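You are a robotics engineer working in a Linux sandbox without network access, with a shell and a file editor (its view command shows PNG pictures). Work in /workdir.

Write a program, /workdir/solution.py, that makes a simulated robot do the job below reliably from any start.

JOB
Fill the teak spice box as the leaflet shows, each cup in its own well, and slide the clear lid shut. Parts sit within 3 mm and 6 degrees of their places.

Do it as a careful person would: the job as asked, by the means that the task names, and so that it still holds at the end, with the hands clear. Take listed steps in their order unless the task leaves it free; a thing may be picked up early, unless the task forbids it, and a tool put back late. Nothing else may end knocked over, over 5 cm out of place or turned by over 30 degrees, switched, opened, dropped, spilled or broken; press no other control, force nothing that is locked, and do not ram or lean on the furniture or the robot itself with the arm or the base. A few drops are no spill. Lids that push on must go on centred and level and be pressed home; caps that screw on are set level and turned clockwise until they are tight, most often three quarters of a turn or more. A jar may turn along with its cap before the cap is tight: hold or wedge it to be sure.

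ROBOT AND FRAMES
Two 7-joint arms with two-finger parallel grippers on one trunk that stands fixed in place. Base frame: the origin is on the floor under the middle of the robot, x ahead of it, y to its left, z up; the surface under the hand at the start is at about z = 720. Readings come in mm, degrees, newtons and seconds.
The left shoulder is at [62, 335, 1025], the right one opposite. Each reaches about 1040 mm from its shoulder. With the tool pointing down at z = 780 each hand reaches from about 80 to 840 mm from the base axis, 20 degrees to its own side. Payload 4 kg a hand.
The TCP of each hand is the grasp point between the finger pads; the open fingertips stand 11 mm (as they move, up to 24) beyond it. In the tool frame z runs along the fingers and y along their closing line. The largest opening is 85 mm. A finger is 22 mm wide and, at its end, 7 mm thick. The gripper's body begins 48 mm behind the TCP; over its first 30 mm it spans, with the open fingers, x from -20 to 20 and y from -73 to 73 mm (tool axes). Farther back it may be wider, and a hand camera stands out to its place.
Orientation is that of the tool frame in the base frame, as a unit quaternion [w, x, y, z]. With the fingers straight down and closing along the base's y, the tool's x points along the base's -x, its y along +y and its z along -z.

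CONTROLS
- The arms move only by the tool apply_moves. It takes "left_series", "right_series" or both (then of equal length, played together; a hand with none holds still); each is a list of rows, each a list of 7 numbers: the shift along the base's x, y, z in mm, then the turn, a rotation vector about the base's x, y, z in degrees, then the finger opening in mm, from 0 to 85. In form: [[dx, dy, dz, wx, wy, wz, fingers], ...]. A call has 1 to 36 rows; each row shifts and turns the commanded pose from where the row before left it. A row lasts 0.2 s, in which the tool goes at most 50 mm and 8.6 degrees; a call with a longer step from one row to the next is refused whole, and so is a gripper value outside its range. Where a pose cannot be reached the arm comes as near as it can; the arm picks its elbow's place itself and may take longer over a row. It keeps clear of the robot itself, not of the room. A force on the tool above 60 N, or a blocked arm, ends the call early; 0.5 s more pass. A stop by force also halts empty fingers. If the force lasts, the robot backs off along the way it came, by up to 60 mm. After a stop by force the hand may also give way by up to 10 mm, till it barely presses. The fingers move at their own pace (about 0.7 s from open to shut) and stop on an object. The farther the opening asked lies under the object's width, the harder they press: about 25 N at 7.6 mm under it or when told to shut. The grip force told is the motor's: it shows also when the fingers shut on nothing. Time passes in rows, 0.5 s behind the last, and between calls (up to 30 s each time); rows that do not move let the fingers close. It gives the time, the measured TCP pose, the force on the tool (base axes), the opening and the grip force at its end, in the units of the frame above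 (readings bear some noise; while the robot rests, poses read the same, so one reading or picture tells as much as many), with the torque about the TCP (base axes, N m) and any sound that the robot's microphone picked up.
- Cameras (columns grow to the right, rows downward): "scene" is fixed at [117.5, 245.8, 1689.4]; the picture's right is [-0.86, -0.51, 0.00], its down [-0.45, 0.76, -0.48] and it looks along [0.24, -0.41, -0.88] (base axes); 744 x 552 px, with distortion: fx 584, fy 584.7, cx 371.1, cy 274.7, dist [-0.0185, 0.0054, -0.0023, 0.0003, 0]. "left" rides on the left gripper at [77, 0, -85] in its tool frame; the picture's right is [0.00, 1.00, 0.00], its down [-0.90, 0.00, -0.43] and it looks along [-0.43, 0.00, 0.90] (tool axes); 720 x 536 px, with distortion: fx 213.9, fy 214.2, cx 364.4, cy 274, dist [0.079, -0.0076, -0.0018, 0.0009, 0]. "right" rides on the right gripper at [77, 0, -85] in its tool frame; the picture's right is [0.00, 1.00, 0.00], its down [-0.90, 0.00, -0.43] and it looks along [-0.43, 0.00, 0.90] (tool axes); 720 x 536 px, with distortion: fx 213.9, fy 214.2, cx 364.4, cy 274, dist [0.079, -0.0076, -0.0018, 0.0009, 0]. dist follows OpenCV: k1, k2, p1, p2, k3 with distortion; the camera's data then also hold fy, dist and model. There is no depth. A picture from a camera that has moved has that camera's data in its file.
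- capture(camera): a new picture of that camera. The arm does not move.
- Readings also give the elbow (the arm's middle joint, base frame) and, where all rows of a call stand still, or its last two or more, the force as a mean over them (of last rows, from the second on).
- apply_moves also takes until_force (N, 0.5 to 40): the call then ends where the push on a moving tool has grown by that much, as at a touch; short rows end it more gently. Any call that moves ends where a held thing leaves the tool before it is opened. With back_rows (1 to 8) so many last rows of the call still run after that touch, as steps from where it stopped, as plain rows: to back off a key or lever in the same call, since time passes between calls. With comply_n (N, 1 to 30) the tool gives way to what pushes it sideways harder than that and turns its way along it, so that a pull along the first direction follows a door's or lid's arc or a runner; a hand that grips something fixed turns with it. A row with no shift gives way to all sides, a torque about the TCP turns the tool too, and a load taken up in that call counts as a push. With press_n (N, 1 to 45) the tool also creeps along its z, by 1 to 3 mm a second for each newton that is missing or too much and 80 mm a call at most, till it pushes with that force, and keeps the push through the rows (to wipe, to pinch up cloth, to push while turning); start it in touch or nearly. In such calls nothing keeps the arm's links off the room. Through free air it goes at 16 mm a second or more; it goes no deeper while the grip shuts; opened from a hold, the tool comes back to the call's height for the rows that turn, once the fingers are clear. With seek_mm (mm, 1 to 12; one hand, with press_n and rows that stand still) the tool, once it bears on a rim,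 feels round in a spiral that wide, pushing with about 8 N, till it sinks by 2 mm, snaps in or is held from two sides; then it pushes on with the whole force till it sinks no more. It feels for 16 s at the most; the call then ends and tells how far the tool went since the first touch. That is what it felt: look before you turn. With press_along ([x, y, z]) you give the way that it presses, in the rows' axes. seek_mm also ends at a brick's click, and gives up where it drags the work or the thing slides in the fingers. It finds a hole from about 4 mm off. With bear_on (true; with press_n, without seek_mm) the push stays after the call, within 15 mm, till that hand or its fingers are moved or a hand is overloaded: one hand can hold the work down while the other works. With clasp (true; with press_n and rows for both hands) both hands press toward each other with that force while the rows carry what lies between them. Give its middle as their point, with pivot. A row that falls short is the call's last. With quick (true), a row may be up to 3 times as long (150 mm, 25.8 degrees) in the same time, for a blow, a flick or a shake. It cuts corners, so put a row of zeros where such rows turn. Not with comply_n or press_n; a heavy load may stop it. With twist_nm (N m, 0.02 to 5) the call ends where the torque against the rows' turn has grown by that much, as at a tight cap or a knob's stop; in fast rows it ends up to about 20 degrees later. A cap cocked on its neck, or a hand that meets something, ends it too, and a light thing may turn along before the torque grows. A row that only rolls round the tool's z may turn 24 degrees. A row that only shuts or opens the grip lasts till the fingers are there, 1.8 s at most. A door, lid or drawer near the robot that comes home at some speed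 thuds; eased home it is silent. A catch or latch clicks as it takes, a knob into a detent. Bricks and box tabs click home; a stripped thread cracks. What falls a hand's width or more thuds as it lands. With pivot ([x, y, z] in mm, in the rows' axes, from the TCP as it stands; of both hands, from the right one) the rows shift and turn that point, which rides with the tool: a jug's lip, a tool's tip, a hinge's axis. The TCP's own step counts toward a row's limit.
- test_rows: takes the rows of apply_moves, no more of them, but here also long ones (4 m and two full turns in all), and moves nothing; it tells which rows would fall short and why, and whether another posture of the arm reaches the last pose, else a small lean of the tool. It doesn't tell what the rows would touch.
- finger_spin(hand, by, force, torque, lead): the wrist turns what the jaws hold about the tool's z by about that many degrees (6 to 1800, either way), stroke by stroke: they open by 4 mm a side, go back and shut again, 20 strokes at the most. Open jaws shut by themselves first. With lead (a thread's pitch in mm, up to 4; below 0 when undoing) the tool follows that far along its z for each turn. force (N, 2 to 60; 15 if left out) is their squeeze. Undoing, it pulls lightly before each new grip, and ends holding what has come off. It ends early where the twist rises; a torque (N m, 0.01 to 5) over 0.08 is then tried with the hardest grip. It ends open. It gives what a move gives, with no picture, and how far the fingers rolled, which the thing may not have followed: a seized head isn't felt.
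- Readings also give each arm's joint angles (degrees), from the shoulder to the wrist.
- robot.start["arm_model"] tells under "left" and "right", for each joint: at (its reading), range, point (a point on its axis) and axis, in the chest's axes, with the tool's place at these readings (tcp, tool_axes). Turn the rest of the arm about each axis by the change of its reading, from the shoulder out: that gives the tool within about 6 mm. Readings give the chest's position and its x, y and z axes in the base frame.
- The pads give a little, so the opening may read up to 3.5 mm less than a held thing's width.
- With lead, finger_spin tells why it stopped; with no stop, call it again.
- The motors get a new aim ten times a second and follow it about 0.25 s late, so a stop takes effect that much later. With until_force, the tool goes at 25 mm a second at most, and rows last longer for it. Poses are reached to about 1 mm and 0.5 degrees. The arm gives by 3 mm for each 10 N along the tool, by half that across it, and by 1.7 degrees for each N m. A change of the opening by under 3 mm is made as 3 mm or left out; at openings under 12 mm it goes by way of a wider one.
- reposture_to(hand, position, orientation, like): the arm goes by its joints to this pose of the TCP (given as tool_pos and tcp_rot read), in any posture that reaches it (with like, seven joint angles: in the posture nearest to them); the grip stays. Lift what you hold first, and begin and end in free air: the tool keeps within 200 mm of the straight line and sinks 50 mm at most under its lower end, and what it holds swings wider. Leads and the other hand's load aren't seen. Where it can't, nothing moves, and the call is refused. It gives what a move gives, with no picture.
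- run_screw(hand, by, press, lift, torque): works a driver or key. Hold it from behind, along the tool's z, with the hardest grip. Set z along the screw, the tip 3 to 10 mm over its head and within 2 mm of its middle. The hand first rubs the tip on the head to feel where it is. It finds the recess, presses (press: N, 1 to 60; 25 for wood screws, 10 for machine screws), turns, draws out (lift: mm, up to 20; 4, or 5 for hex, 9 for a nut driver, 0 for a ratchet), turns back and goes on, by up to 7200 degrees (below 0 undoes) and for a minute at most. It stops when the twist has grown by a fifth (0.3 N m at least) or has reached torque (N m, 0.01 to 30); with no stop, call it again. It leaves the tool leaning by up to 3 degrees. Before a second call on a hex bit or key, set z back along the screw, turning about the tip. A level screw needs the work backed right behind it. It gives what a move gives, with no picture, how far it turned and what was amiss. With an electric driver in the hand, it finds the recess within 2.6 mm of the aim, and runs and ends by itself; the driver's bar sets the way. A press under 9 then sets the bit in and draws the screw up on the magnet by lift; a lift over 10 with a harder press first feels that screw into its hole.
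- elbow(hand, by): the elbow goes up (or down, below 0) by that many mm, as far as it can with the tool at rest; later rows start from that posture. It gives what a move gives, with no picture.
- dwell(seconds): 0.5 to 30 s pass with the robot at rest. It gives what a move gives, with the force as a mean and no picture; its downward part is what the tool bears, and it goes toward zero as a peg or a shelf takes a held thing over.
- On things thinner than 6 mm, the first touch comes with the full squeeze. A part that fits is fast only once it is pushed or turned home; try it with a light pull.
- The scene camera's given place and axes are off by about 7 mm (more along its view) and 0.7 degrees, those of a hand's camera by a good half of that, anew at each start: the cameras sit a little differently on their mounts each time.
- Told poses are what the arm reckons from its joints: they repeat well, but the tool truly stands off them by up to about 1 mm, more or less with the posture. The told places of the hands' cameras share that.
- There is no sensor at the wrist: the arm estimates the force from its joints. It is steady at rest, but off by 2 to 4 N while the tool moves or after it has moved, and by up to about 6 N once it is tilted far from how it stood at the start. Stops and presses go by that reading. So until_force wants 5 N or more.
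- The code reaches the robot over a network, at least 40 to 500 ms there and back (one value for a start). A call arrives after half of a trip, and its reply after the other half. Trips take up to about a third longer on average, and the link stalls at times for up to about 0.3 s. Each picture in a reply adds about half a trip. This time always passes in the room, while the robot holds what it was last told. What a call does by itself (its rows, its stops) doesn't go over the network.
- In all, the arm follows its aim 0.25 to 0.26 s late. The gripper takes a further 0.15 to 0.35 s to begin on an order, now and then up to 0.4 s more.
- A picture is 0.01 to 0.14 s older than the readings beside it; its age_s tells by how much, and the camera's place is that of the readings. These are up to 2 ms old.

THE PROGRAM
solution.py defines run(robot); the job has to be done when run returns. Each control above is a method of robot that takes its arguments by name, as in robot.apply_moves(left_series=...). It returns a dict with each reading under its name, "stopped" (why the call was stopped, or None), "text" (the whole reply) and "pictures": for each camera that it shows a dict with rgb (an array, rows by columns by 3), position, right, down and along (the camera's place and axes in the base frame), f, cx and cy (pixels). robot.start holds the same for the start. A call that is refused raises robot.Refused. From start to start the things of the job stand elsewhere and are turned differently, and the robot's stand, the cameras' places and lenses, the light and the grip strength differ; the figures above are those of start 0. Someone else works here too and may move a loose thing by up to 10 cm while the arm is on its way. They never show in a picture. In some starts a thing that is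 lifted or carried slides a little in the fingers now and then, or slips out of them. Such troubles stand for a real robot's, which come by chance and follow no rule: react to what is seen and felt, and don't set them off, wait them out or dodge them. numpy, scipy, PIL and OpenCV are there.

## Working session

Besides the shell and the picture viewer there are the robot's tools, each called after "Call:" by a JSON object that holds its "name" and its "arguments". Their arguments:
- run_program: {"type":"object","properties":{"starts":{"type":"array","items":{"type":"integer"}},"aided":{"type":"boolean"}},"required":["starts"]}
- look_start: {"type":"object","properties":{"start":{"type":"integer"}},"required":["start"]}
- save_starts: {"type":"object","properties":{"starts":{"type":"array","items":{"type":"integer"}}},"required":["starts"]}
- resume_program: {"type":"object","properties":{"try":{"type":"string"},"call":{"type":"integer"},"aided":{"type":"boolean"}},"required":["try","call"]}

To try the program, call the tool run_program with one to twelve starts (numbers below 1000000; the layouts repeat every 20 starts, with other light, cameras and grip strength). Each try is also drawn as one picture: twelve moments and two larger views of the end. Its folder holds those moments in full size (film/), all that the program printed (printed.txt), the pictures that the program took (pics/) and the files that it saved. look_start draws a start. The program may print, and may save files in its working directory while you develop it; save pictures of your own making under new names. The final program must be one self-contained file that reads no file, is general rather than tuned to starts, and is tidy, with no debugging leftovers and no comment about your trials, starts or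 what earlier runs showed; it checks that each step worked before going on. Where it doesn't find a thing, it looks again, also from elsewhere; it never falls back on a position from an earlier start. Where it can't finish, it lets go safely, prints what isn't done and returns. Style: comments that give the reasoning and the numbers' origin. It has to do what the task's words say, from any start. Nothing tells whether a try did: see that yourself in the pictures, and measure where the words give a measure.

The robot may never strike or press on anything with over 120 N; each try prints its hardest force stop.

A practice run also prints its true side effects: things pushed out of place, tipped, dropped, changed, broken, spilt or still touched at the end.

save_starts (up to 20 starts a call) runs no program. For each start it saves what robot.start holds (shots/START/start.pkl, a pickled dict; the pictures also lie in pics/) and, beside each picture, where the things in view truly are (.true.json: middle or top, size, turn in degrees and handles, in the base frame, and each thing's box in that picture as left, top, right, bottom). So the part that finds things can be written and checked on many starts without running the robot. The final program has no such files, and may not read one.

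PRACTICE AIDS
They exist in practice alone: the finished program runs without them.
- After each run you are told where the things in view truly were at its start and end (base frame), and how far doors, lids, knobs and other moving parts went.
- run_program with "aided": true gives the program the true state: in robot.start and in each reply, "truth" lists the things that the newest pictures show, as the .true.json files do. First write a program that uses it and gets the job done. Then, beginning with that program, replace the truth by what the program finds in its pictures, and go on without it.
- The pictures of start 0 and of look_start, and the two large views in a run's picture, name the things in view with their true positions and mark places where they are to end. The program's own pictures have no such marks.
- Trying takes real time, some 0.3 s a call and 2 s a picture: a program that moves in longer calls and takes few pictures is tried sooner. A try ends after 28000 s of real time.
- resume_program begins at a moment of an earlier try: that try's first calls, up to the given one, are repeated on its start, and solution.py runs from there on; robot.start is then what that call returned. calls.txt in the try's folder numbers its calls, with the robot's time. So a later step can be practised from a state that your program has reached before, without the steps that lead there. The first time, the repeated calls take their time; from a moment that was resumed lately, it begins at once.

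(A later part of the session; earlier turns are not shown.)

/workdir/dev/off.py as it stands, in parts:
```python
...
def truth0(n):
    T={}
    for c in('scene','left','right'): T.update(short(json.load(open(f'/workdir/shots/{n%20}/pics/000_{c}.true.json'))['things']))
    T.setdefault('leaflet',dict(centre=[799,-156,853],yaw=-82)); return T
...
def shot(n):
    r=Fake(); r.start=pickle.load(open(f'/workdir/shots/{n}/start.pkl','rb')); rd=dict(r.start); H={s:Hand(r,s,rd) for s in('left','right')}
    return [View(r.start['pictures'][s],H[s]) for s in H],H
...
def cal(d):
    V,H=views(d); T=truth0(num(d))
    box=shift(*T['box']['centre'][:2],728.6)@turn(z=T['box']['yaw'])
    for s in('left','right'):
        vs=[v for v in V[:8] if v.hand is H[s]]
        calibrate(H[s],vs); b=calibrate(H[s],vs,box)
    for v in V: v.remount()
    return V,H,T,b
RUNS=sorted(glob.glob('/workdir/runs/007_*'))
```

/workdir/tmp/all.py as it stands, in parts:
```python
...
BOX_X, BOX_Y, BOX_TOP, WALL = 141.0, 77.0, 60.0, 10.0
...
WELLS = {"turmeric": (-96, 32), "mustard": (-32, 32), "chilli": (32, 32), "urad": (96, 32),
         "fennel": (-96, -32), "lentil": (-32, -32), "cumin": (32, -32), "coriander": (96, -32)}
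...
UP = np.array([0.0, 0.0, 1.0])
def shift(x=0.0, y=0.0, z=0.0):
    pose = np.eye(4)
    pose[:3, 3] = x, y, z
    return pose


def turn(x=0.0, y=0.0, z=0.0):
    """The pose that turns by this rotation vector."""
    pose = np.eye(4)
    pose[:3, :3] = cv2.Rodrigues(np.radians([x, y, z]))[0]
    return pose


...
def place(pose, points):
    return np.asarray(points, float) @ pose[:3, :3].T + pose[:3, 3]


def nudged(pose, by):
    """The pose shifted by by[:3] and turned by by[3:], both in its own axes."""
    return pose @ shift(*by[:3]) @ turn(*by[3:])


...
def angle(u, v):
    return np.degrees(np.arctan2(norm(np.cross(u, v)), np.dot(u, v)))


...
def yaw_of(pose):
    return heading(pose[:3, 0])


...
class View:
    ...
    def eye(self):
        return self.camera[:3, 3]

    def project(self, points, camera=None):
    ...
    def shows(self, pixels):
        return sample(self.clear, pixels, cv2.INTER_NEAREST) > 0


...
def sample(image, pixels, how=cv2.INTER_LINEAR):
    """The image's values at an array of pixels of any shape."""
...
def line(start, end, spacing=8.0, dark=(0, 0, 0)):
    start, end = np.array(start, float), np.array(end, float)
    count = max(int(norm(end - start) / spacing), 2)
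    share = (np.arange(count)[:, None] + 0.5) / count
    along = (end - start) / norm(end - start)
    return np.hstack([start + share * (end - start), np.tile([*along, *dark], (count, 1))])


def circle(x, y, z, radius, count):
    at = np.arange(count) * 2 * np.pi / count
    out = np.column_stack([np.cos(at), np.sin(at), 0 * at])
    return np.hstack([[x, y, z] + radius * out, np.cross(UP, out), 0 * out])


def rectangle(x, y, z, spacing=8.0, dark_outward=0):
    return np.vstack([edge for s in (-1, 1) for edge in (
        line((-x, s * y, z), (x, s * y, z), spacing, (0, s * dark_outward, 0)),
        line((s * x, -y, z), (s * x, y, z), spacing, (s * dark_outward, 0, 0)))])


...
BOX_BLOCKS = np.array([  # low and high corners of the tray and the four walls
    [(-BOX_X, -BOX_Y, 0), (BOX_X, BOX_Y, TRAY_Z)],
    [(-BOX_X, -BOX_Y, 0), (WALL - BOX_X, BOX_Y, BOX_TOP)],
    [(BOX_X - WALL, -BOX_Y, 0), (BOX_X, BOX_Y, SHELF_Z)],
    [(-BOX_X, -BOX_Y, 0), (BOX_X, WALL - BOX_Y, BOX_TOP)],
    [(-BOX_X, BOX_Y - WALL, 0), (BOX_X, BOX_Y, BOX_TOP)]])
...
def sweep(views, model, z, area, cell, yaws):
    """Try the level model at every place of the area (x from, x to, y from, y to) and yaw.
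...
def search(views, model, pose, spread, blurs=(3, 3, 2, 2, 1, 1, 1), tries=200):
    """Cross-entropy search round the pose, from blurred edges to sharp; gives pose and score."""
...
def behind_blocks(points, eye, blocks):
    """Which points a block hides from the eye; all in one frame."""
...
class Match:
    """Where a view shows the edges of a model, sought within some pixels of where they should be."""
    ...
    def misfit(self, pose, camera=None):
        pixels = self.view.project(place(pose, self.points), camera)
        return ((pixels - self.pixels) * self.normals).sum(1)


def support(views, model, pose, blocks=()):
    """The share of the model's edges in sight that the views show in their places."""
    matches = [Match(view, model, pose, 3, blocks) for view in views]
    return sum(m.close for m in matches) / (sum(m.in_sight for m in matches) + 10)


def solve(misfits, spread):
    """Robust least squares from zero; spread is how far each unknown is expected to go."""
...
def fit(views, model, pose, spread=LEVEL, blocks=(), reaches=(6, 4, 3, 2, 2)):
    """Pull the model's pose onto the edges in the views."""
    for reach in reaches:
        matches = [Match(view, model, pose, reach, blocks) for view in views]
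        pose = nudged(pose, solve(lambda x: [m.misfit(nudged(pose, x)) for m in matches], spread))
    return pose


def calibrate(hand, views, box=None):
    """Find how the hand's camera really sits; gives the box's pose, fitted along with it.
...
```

View /workdir/tmp/v.png

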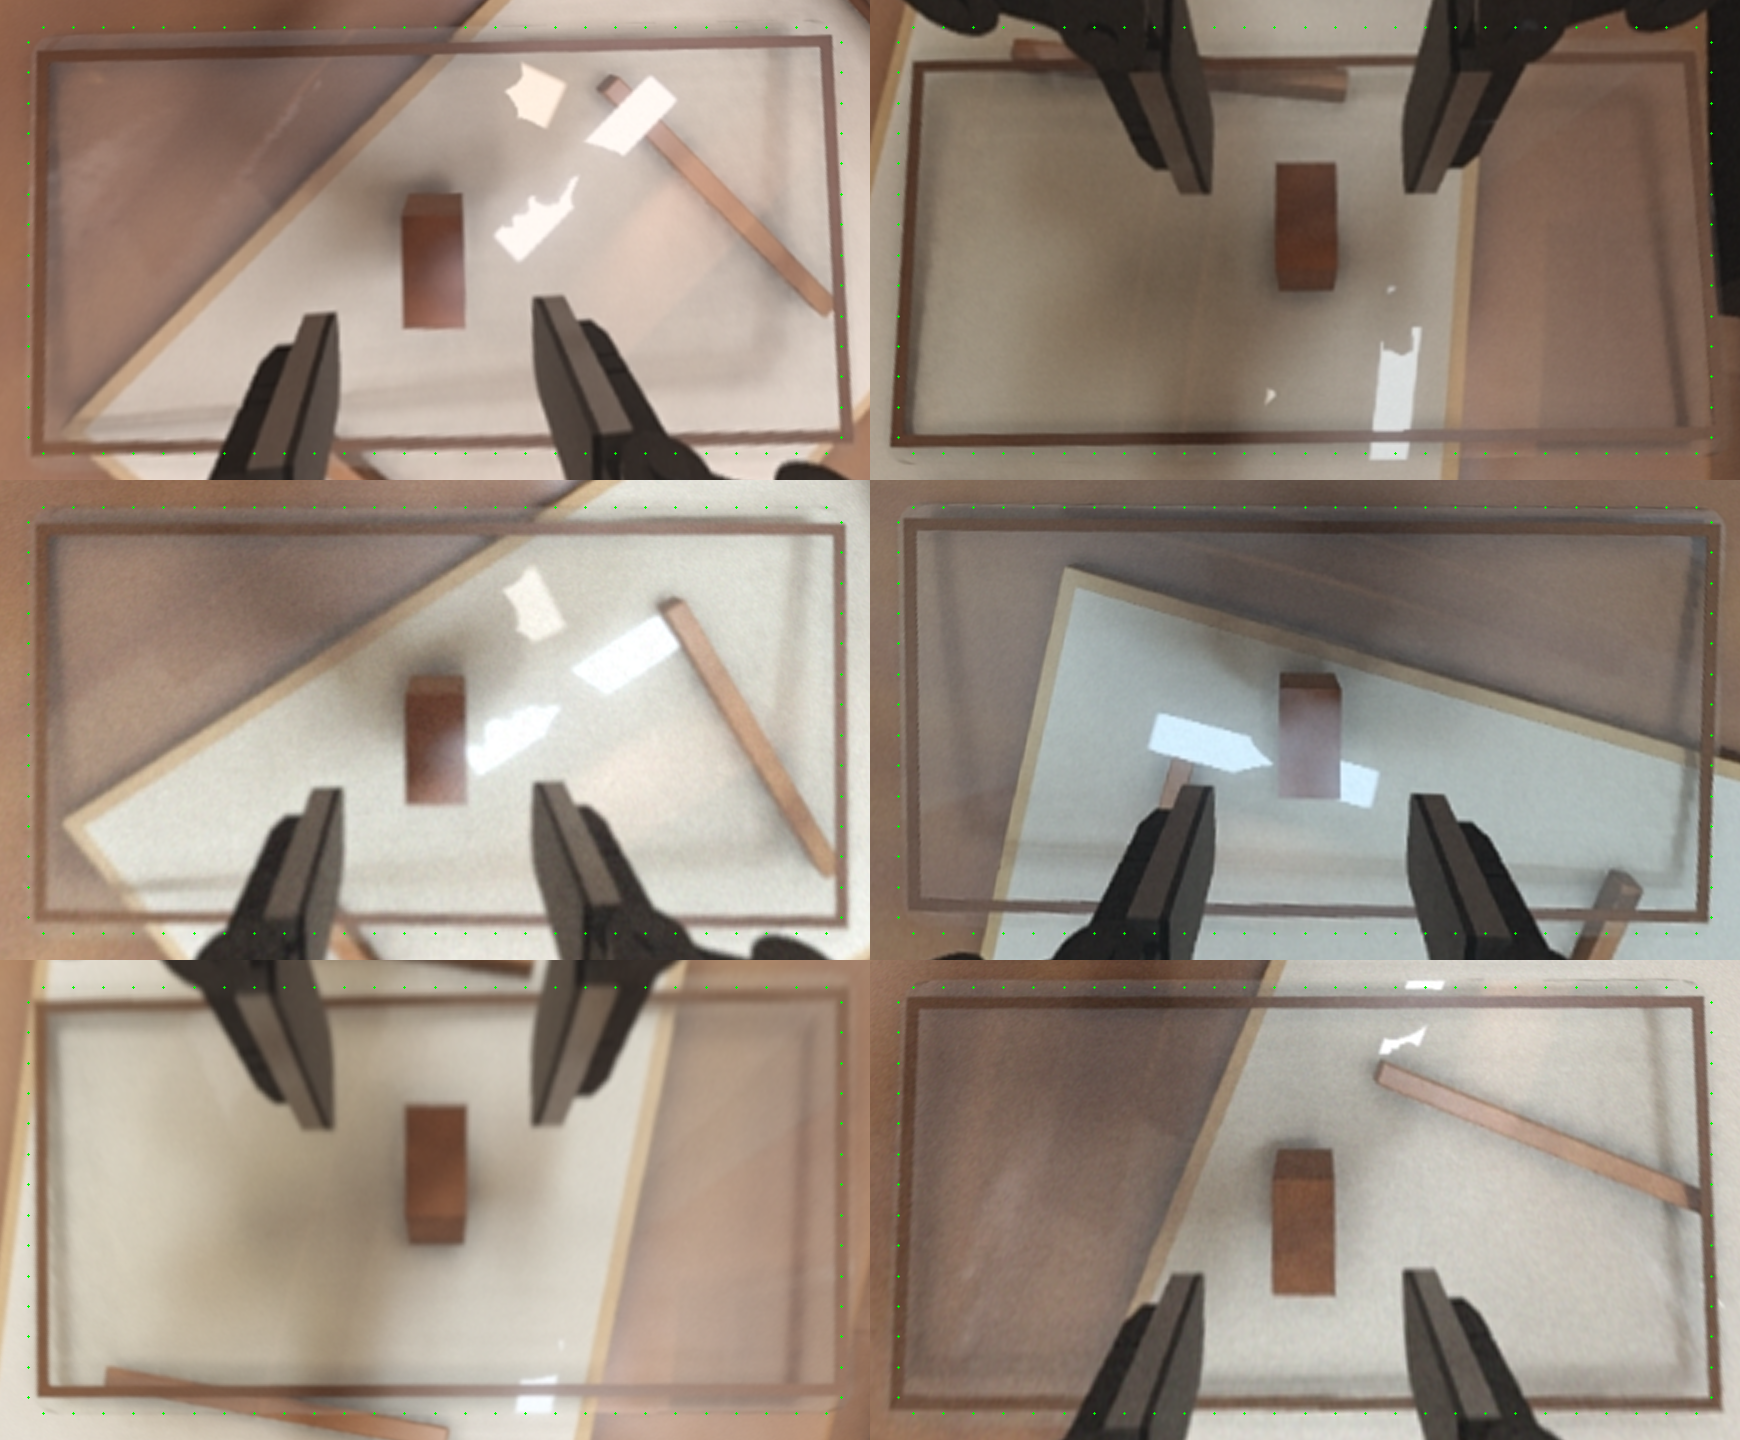

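```bash
cd /workdir/dev; cat > t9.py <<'E'
from off import *
ims=[]
FR=rectangle(131.5,64,4,8); KN=rectangle(9,16,24,3)
M=np.vstack([rectangle(133.5,66,4,6,-1),rectangle(129.5,62,4,6,1),KN])
for d in RUNS:
    V,H,T,b=cal(d); t=time.time()
    S=[V[i] for i in(1,2,6,7)]
    xs,ys,sc,yw=sweep(S,FR,734,(250,700,-700,-280),3,np.arange(0,180,2.))
    iy,ix=np.nonzero(sc==maximum_filter(sc,7)); o=np.argsort(-sc[iy,ix])[:4]
    print(d[-7:],T['lid']['centre'],T['lid']['yaw'],T['lid']['tilt'])
    R=[]
    for y,x in zip(iy[o],ix[o]):
        p=shift(xs[x],ys[y],734)@turn(z=yw[y,x]); q,s=search(S,M[::2],p,(5,5,4,3,3,2)); R.append((s,q,sc[y,x]))
    print('  ',np.array([(r[2],r[0]) for r in R]).ravel())
    q=max(R,key=lambda r:r[0])[1]; print('  survey',place(q,[0,0,12]),round(yaw_of(q),1),round(angle(UP,q[:3,2]),1))
    for vs in(V[8:9],V[9:10],V[8:10]):
        q1,s=search(vs,M[::2],q,(3,3,3,2,2,1)); q1=fit(vs,M,q1,(5,5,5,3,3,3),reaches=(4,3,2,2)); print('  close',round(s,2),place(q1,[0,0,12]),round(yaw_of(q1),1),round(angle(UP,q1[:3,2]),1),round(support(vs,M,q1),2))
    vs=S+V[8:10]; q=q1
    ms=[Match(v,M,q,3) for v in vs]; P0=[m.points.copy() for m in ms]
    def mf(x):
        for m,P in zip(ms,P0):
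            m.points=P.copy()
            for k,(ax,val) in enumerate([(0,133.5),(0,129.5),(1,66),(1,62),(0,9),(1,16)]):
                sel=abs(P[:,ax])==val; m.points[sel,ax]+=np.sign(P[sel,ax])*x[6+k]
            m.points[P[:,2]==24,2]+=x[12]
        return [m.misfit(nudged(q,x[:6])) for m in ms]
    print('  dims',solve(mf,[5]*13))
E
python3 t9.py
```

```text
start23 [543.0, -459.0, 748.0] -42.0 7
   [0.47 0.58 0.29 0.29 0.28 0.25 0.28 0.26]
  survey [ 542.3  -459.53  749.57] 138.5 6.6
  close 0.65 [ 542.13 -458.82  749.03] 138.4 6.7 0.94
  close 0.67 [ 542.41 -459.02  749.22] 138.4 6.8 0.95
  close 0.66 [ 542.27 -458.9   749.17] 138.4 6.7 0.96
  dims [ 0.07 -0.03  0.79 -0.13  0.07  0.03 -0.53 -0.57 -0.18 -0.09 -0.1  -0.12 -0.73]
start26 [326.0, -488.0, 746.0] -9.0 4
   [0.46 0.57 0.37 0.39 0.31 0.31 0.3  0.23]
  survey [ 326.02 -487.43  746.35] 170.8 4.3
  close 0.57 [ 325.71 -487.6   746.28] 170.7 3.8 0.86
  close 0.62 [ 325.88 -487.62  746.31] 170.6 3.8 0.82
  close 0.59 [ 325.78 -487.61  746.3 ] 170.6 3.8 0.86
  dims [-0.13 -0.   -0.08 -0.15 -0.05 -0.    0.08  0.04 -0.   -0.08 -0.04 -0.08  0.02]
start29 [558.0, -440.0, 748.0] 128.0 7
   [0.43 0.51 0.27 0.24 0.26 0.31 0.26 0.24]
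  survey [ 559.3  -439.94  747.61] 128.1 6.4
  close 0.6 [ 559.03 -439.68  748.15] 127.7 6.9 0.89
  close 0.62 [ 558.65 -439.58  748.38] 127.8 6.8 0.84
  close 0.61 [ 558.83 -439.65  748.33] 127.8 6.8 0.87
  dims [ 0.21 -0.26  0.54  0.04  0.15 -0.01 -0.4  -0.31 -0.15 -0.22 -0.27 -0.16 -0.62]
start32 [538.0, -542.0, 746.0] -106.0 8
   [0.41 0.54 0.32 0.27 0.3  0.26 0.28 0.31]
  survey [ 537.35 -542.22  746.25] 73.8 7.0
  close 0.56 [ 537.97 -541.83  747.12] 73.7 7.7 0.88
  close 0.58 [ 538.14 -542.08  747.29] 73.8 7.8 0.88
  close 0.57 [ 538.09 -541.96  747.25] 73.8 7.8 0.91
  dims [-0.18  0.26 -0.65  0.05 -0.08  0.01  0.48  0.27  0.3   0.19  0.07  0.04 -0.03]
start36 [451.0, -447.0, 745.0] 176.0 3
   [0.4  0.48 0.29 0.3  0.28 0.26 0.27 0.26]
  survey [ 450.93 -447.59  746.2 ] 175.9 3.1
  close 0.61 [ 451.22 -447.22  746.07] 175.9 2.9 0.91
  close 0.61 [ 451.31 -447.01  746.29] 175.9 2.9 0.89
  close 0.6 [ 451.22 -447.09  746.25] 175.9 2.9 0.91
  dims [-0.07  0.02 -0.01 -0.04  0.02 -0.03 -0.07 -0.02 -0.04 -0.11 -0.22 -0.2  -0.43]
start38 [600.0, -360.0, 747.0] -15.0 3
   [0.47 0.57 0.28 0.3  0.28 0.29 0.27 0.25]
  survey [ 599.98 -359.84  746.83] 165.3 3.4
  close 0.65 [ 600.37 -359.67  746.9 ] 165.2 3.5 0.96
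  close 0.67 [ 600.59 -360.09  746.88] 165.3 3.4 0.96
  close 0.66 [ 600.47 -359.92  746.88] 165.2 3.4 0.98
  dims [ 0.28 -0.16  0.28 -0.02  0.12  0.01 -0.2  -0.24 -0.17 -0.13 -0.2   0.04 -0.65]
```

```bash
cd /workdir/dev; cat > t10.py <<'E'
from off import *
def white(v,board,box):
    g=np.stack([*np.meshgrid(np.arange(-395,400,10.),np.arange(-95,100,10.)),np.zeros((20,80))],-1).reshape(-1,3); g=place(board,g)
    px=v.project(g); ok=v.shows(px)&~behind_blocks(place(inv(box),g)+[0,0,1],place(inv(box),v.eye),BOX_BLOCKS)
    c=sample(v.tone,px[ok]); c=c[np.argsort(c[:,2])]
    return np.median(c[len(c)//2:],axis=0)
F={n:[] for n in WELLS}; F['table']=[];F['board']=[]
def one(S,T,box,tag):
    board=shift(*T['board']['centre'][:2],728.6)@turn(z=T['board']['yaw'])
    res=[sweep(S,circle(0,0,0,21.5,48),z,(180,700,-400,400),2,[0]) for z in(756,764.6)]
    xs,ys=res[0][:2]; sc=np.maximum(res[0][2],res[1][2])
    g=place(inv(box),np.stack([*np.meshgrid(xs,ys),0*sc],-1)); sc[(abs(g[...,0])<BOX_X+15)&(abs(g[...,1])<BOX_Y+15)]=0
    iy,ix=np.nonzero(sc==maximum_filter(sc,15)); o=np.argsort(-sc[iy,ix])[:20]
    got={}; bad=[]
    for rank,(y,x) in enumerate(zip(iy[o],ix[o])):
        p=shift(xs[x],ys[y],760)
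        vs=[v for v in S if angle(UP,v.eye-p[:3,3])<52 and v.shows(v.project(p[:3,3]))]
        if not vs: continue
        p,s=search(vs,cup_edges,p,(4,4,4,12,12,0))
        c=place(p,[0,0,-18]); n=min(WELLS,key=lambda n:norm(T[n]['centre']-c)); e=c-T[n]['centre']
        if norm(e)<12:
            if n in got: continue
            got[n]=(rank,s)
            disc=np.vstack([circle(0,0,-2.5,r,16)[:,:3] for r in(5,10,14)])
            for v in vs: F[n].append(np.median(sample(v.tone,v.project(place(p,disc))),axis=0)-white(v,board,box))
        elif norm(e)>40: bad.append(s)
    print(tag,len(got),'worst rank',max(r for r,s in got.values()),'min score %.2f'%min(s for r,s in got.values()),'max false %.2f'%max(bad+[0]),[ (n,T[n]['centre'],T[n]['tilt']) for n in WELLS if n not in got])
for d in RUNS:
    V,H,T,b=cal(d); one([V[i] for i in(0,1,3,4,5,6)],T,b,d[-7:])
for n in range(20):
    V,H=shot(n); T=truth0(n)
    for v in V: calibrate(v.hand,[v])
    one(V,T,shift(*T['box']['centre'][:2],728.6)@turn(z=T['box']['yaw']),n)
M=np.array([[1/3,1/3,1/3],[1,-1,0],[0,1,-1]])
for n in WELLS:
    f=np.array(F[n]); print(n,len(f),f.mean(0),(f@M.T).mean(0),(f@M.T).std(0),(f@M.T).min(0),(f@M.T).max(0))
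pickle.dump(F,open('../tmp/col.pkl','wb'))
E
python3 t10.py
```

```text
start23 8 worst rank 7 min score 0.49 max false 0.40 []
start26 8 worst rank 7 min score 0.50 max false 0.50 []
start29 8 worst rank 8 min score 0.39 max false 0.42 []
start32 8 worst rank 7 min score 0.51 max false 0.42 []
start36 8 worst rank 7 min score 0.45 max false 0.28 []
start38 8 worst rank 7 min score 0.46 max false 0.53 []
0 8 worst rank 7 min score 0.51 max false 0.47 []
1 8 worst rank 7 min score 0.57 max false 0.46 []
2 7 worst rank 7 min score 0.39 max false 0.37 [('mustard', [475.0, 184.0, 747.0], 0)]
3 7 worst rank 6 min score 0.55 max false 0.49 [('mustard', [508.0, 230.0, 745.0], 27)]
4 3 worst rank 6 min score 0.47 max false 0.36 [('turmeric', [270.0, 15.0, 738.0], 0), ('mustard', [544.0, 88.0, 747.0], 0), ('chilli', [475.0, 7.0, 747.0], 0), ('fennel', [375.0, -6.0, 747.0], 0), ('lentil', [336.0, -97.0, 747.0], 0)]
5 8 worst rank 7 min score 0.45 max false 0.39 []
6 5 worst rank 6 min score 0.59 max false 0.59 [('turmeric', [302.0, 14.0, 747.0], 0), ('chilli', [403.0, 72.0, 747.0], 0), ('coriander', [392.0, 135.0, 747.0], 0)]
7 7 worst rank 6 min score 0.51 max false 0.44 [('fennel', [259.0, 134.0, 738.0], 0)]
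8 7 worst rank 7 min score 0.46 max false 0.43 [('fennel', [343.0, 156.0, 747.0], 0)]
9 7 worst rank 6 min score 0.57 max false 0.36 [('cumin', [511.0, 258.0, 745.0], 24)]
10 8 worst rank 9 min score 0.31 max false 0.37 []
11 7 worst rank 7 min score 0.49 max false 0.31 [('cumin', [267.0, 227.0, 738.0], 0)]
12 8 worst rank 7 min score 0.52 max false 0.41 []
13 8 worst rank 7 min score 0.47 max false 0.37 []
14 6 worst rank 7 min score 0.52 max false 0.39 [('turmeric', [256.0, -139.0, 738.0], 0), ('mustard', [497.0, 222.0, 747.0], 0)]
15 8 worst rank 7 min score 0.55 max false 0.45 []
16 7 worst rank 7 min score 0.50 max false 0.40 [('cumin', [269.0, 192.0, 738.0], 0)]
17 8 worst rank 7 min score 0.52 max false 0.31 []
18 7 worst rank 6 min score 0.55 max false 0.50 [('mustard', [551.0, 296.0, 745.0], 25)]
19 7 worst rank 6 min score 0.52 max false 0.50 [('turmeric', [273.0, -10.0, 738.0], 0)]
turmeric 64 [ 0.08 -0.08 -0.66] [-0.22  0.15  0.59] [0.05 0.02 0.1 ] [-0.39  0.1   0.35] [-0.09  0.22  0.71]
mustard 53 [-0.89 -0.94 -0.89] [-0.91  0.05 -0.05] [0.09 0.02 0.02] [-1.16  0.03 -0.08] [-0.69  0.09 -0.  ]
chilli 66 [-0.09 -0.83 -0.88] [-0.6   0.73  0.05] [0.1  0.03 0.02] [-0.98  0.68  0.02] [-0.48  0.8   0.09]
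urad 70 [0.04 0.05 0.05] [ 0.05 -0.   -0.  ] [0.05 0.01 0.01] [-0.06 -0.05 -0.03] [0.19 0.02 0.02]
fennel 61 [-0.27 -0.15 -0.54] [-0.32 -0.12  0.39] [0.05 0.02 0.02] [-0.47 -0.15  0.3 ] [-0.22 -0.04  0.46]
lentil 65 [ 0.07 -0.29 -0.59] [-0.27  0.36  0.3 ] [0.07 0.05 0.05] [-0.51  0.26  0.18] [-0.14  0.47  0.38]
cumin 61 [-0.43 -0.64 -0.79] [-0.62  0.21  0.15] [0.11 0.02 0.01] [-0.99  0.18  0.12] [-0.44  0.27  0.18]
coriander 68 [-0.01 -0.08 -0.25] [-0.11  0.07  0.17] [0.04 0.01 0.01] [-0.29  0.05  0.12] [-0.02  0.11  0.2 ]
```

```bash
cd /workdir/dev; cat > t11.py <<'E'
from off import *
for n in range(20):
    T=truth0(n); lf=shift(*T['leaflet']['centre'][:2],720)@turn(z=T['leaflet']['yaw'])@shift(y=-96.5)
    def dist(p):
        q=place(inv(lf),p); return np.hypot(max(abs(q[0])-210,0),min(q[1],0))
    b=shift(*T['box']['centre'][:2],728.6)@turn(z=T['box']['yaw']); bd=shift(*T['board']['centre'][:2],728.6)@turn(z=T['board']['yaw'])
    C=np.array([T[s]['centre'] for s in WELLS]); D=norm(C[:,None,:2]-C[None,:,:2],axis=2)+np.eye(8)*999
    q=abs(place(inv(b),C))[:,:2]-[141,77]
    print(n,'leaf',lf[:2,3].round(),T['leaflet']['yaw'],'cup',round(min(dist(c) for c in C)),'well',round(min(dist(place(b,[*w,0])) for w in WELLS.values())),'lid',round(dist(T['lid']['centre'])),'| cup-cup',D.min().round(),'cup-box',norm(np.maximum(q,0),axis=1).min().round(),'box',b[:2,3],T['box']['yaw'],'on board',place(inv(bd),b[:3,3])[:2].round(),'lid',place(inv(bd),T['lid']['centre'])[:2].round(),T['lid']['yaw'])
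LE=np.vstack([line((-210,0,0),(210,0,0),8),line((-210,135,265),(210,135,265),16)]+[line((x,0,0),(x,135,265),8) for x in(-210,210)])
def leaf(S,T,tag):
    t=time.time()
    lf=shift(*T['leaflet']['centre'][:2],720)@turn(z=T['leaflet']['yaw'])@shift(y=-96.5)
    xs,ys,sc,yw=sweep(S,LE[LE[:,2]==0],720,(560,860,-500,200),4,np.arange(-125,-50,1.5))
    iy,ix=np.nonzero(sc==maximum_filter(sc,9)); o=np.argsort(-sc[iy,ix])[:12]
    R=[search(S,LE,shift(xs[x],ys[y],720)@turn(z=yw[y,x]),(30,3,0,0,0,1)) for y,x in zip(iy[o],ix[o])]
    R.sort(key=lambda r:-r[1]); print(tag,[(round(float(s),2),(inv(lf)@p)[:2,3].round().tolist(),round(yaw_of(inv(lf)@p))) for p,s in R[:4]],round(time.time()-t,1))
for d in RUNS:
    V,H,T,b=cal(d); leaf(V[:8],T,d[-7:])
E
python3 t11.py
```

```text
0 leaf [ 635. -314.] -104.0 cup 101 well 196 lid 188 | cup-cup 71.0 cup-box 63.0 box [ 398. -269.] -96.0 on board [-35.  -1.] lid [266.  38.] 27.0
1 leaf [ 673. -179.] -95.0 cup 104 well 168 lid 207 | cup-cup 68.0 cup-box 60.0 box [ 401. -222.] -178.0 on board [-21. -28.] lid [243.  66.] 162.0
2 leaf [ 713. -168.] -86.0 cup 85 well 205 lid 188 | cup-cup 80.0 cup-box 43.0 box [ 474. -170.] -85.0 on board [-35.   0.] lid [302.  81.] -110.0
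3 leaf [694. -36.] -87.0 cup 85 well 213 lid 268 | cup-cup 77.0 cup-box 72.0 box [ 451. -159.] -85.0 on board [-35.   0.] lid [272.  66.] -42.0
4 leaf [ 686. -212.] -80.0 cup 78 well 184 lid 432 | cup-cup 86.0 cup-box 102.0 box [ 409. -286.] 173.0 on board [-11. -16.] lid [308. -77.] -74.0
5 leaf [ 685. -254.] -96.0 cup 130 well 208 lid 286 | cup-cup 70.0 cup-box 44.0 box [449. -90.] -89.0 on board [-35.   1.] lid [291. -74.] 70.0
6 leaf [ 650. -219.] -91.0 cup 120 well 223 lid 325 | cup-cup 64.0 cup-box 65.0 box [ 391. -200.] -93.0 on board [-35.   0.] lid [256. -50.] -9.0
7 leaf [ 648. -113.] -95.0 cup 109 well 163 lid 231 | cup-cup 80.0 cup-box 55.0 box [ 436. -114.] -85.0 on board [-35.   0.] lid [255. -46.] -149.0
8 leaf [ 643. -311.] -102.0 cup 104 well 211 lid 179 | cup-cup 65.0 cup-box 40.0 box [ 402. -204.] -93.0 on board [-50. -15.] lid [275.  21.] -93.0
9 leaf [ 686. -169.] -84.0 cup 86 well 189 lid 162 | cup-cup 82.0 cup-box 40.0 box [ 458. -133.] -85.0 on board [-35.   0.] lid [279.  73.] 128.0
10 leaf [ 680. -203.] -88.0 cup 52 well 189 lid 202 | cup-cup 110.0 cup-box 77.0 box [ 453. -181.] -91.0 on board [-35.   0.] lid [266.  50.] -43.0
11 leaf [ 725. -156.] -66.0 cup 64 well 130 lid 352 | cup-cup 75.0 cup-box 92.0 box [ 470. -142.] 22.0 on board [-27.  11.] lid [267. -25.] 34.0
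12 leaf [ 703. -169.] -82 cup 163 well 153 lid 255 | cup-cup 75.0 cup-box 60.0 box [ 456. -228.] 17.0 on board [3. 1.] lid [316.  89.] -106.0
13 leaf [ 704. -293.] -101.0 cup 126 well 184 lid 250 | cup-cup 75.0 cup-box 85.0 box [ 436. -179.] -169.0 on board [-62. -21.] lid [260. -43.] 33.0
14 leaf [ 690. -138.] -88.0 cup 144 well 236 lid 219 | cup-cup 69.0 cup-box 72.0 box [ 420. -148.] -87.0 on board [-35.  -0.] lid [272.  68.] -41.0
15 leaf [ 690. -124.] -92.0 cup 187 well 162 lid 216 | cup-cup 62.0 cup-box 76.0 box [ 432. -143.] 139.0 on board [-36. -21.] lid [273.  18.] 0.0
16 leaf [ 716. -205.] -94.0 cup 158 well 213 lid 252 | cup-cup 88.0 cup-box 43.0 box [ 459. -136.] -84.0 on board [-35.  -0.] lid [273. -41.] 176.0
17 leaf [ 706. -206.] -98.0 cup 179 well 140 lid 234 | cup-cup 83.0 cup-box 65.0 box [ 473. -134.] -172.0 on board [-76.  15.] lid [237. -23.] -144.0
18 leaf [751.  11.] -78.0 cup 133 well 196 lid 255 | cup-cup 65.0 cup-box 80.0 box [470. -95.] 178.0 on board [-40. -28.] lid [239.  68.] -15.0
19 leaf [ 643. -176.] -103.0 cup 86 well 180 lid 223 | cup-cup 103.0 cup-box 48.0 box [ 421. -153.] -97.0 on board [-35.  -0.] lid [272.   2.] -97.0
start23 [(0.61, [0.0, 3.0], 0), (0.37, [151.0, -136.0], 2), (0.37, [151.0, -136.0], 2), (0.37, [154.0, -136.0], 2)] 2.2
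start26 [(0.63, [-1.0, 3.0], 0), (0.19, [1.0, 124.0], -4), (0.19, [1.0, 125.0], -3), (0.16, [83.0, 212.0], -2)] 2.1
start29 [(0.58, [-2.0, 5.0], 0), (0.39, [-0.0, -112.0], -1), (0.39, [-0.0, -112.0], -1), (0.39, [-0.0, -112.0], -1)] 2.1
start32 [(0.62, [0.0, 4.0], 0), (0.26, [-304.0, -93.0], -8), (0.26, [-304.0, -93.0], -8), (0.26, [-301.0, -94.0], -8)] 2.1
start36 [(0.58, [1.0, 6.0], 0), (0.37, [-28.0, -143.0], 11), (0.37, [-28.0, -143.0], 11), (0.37, [-28.0, -143.0], 11)] 2.1
start38 [(0.54, [2.0, 4.0], 0), (0.26, [375.0, -184.0], -5), (0.23, [-45.0, -148.0], -5), (0.23, [-45.0, -148.0], -5)] 2.1
```

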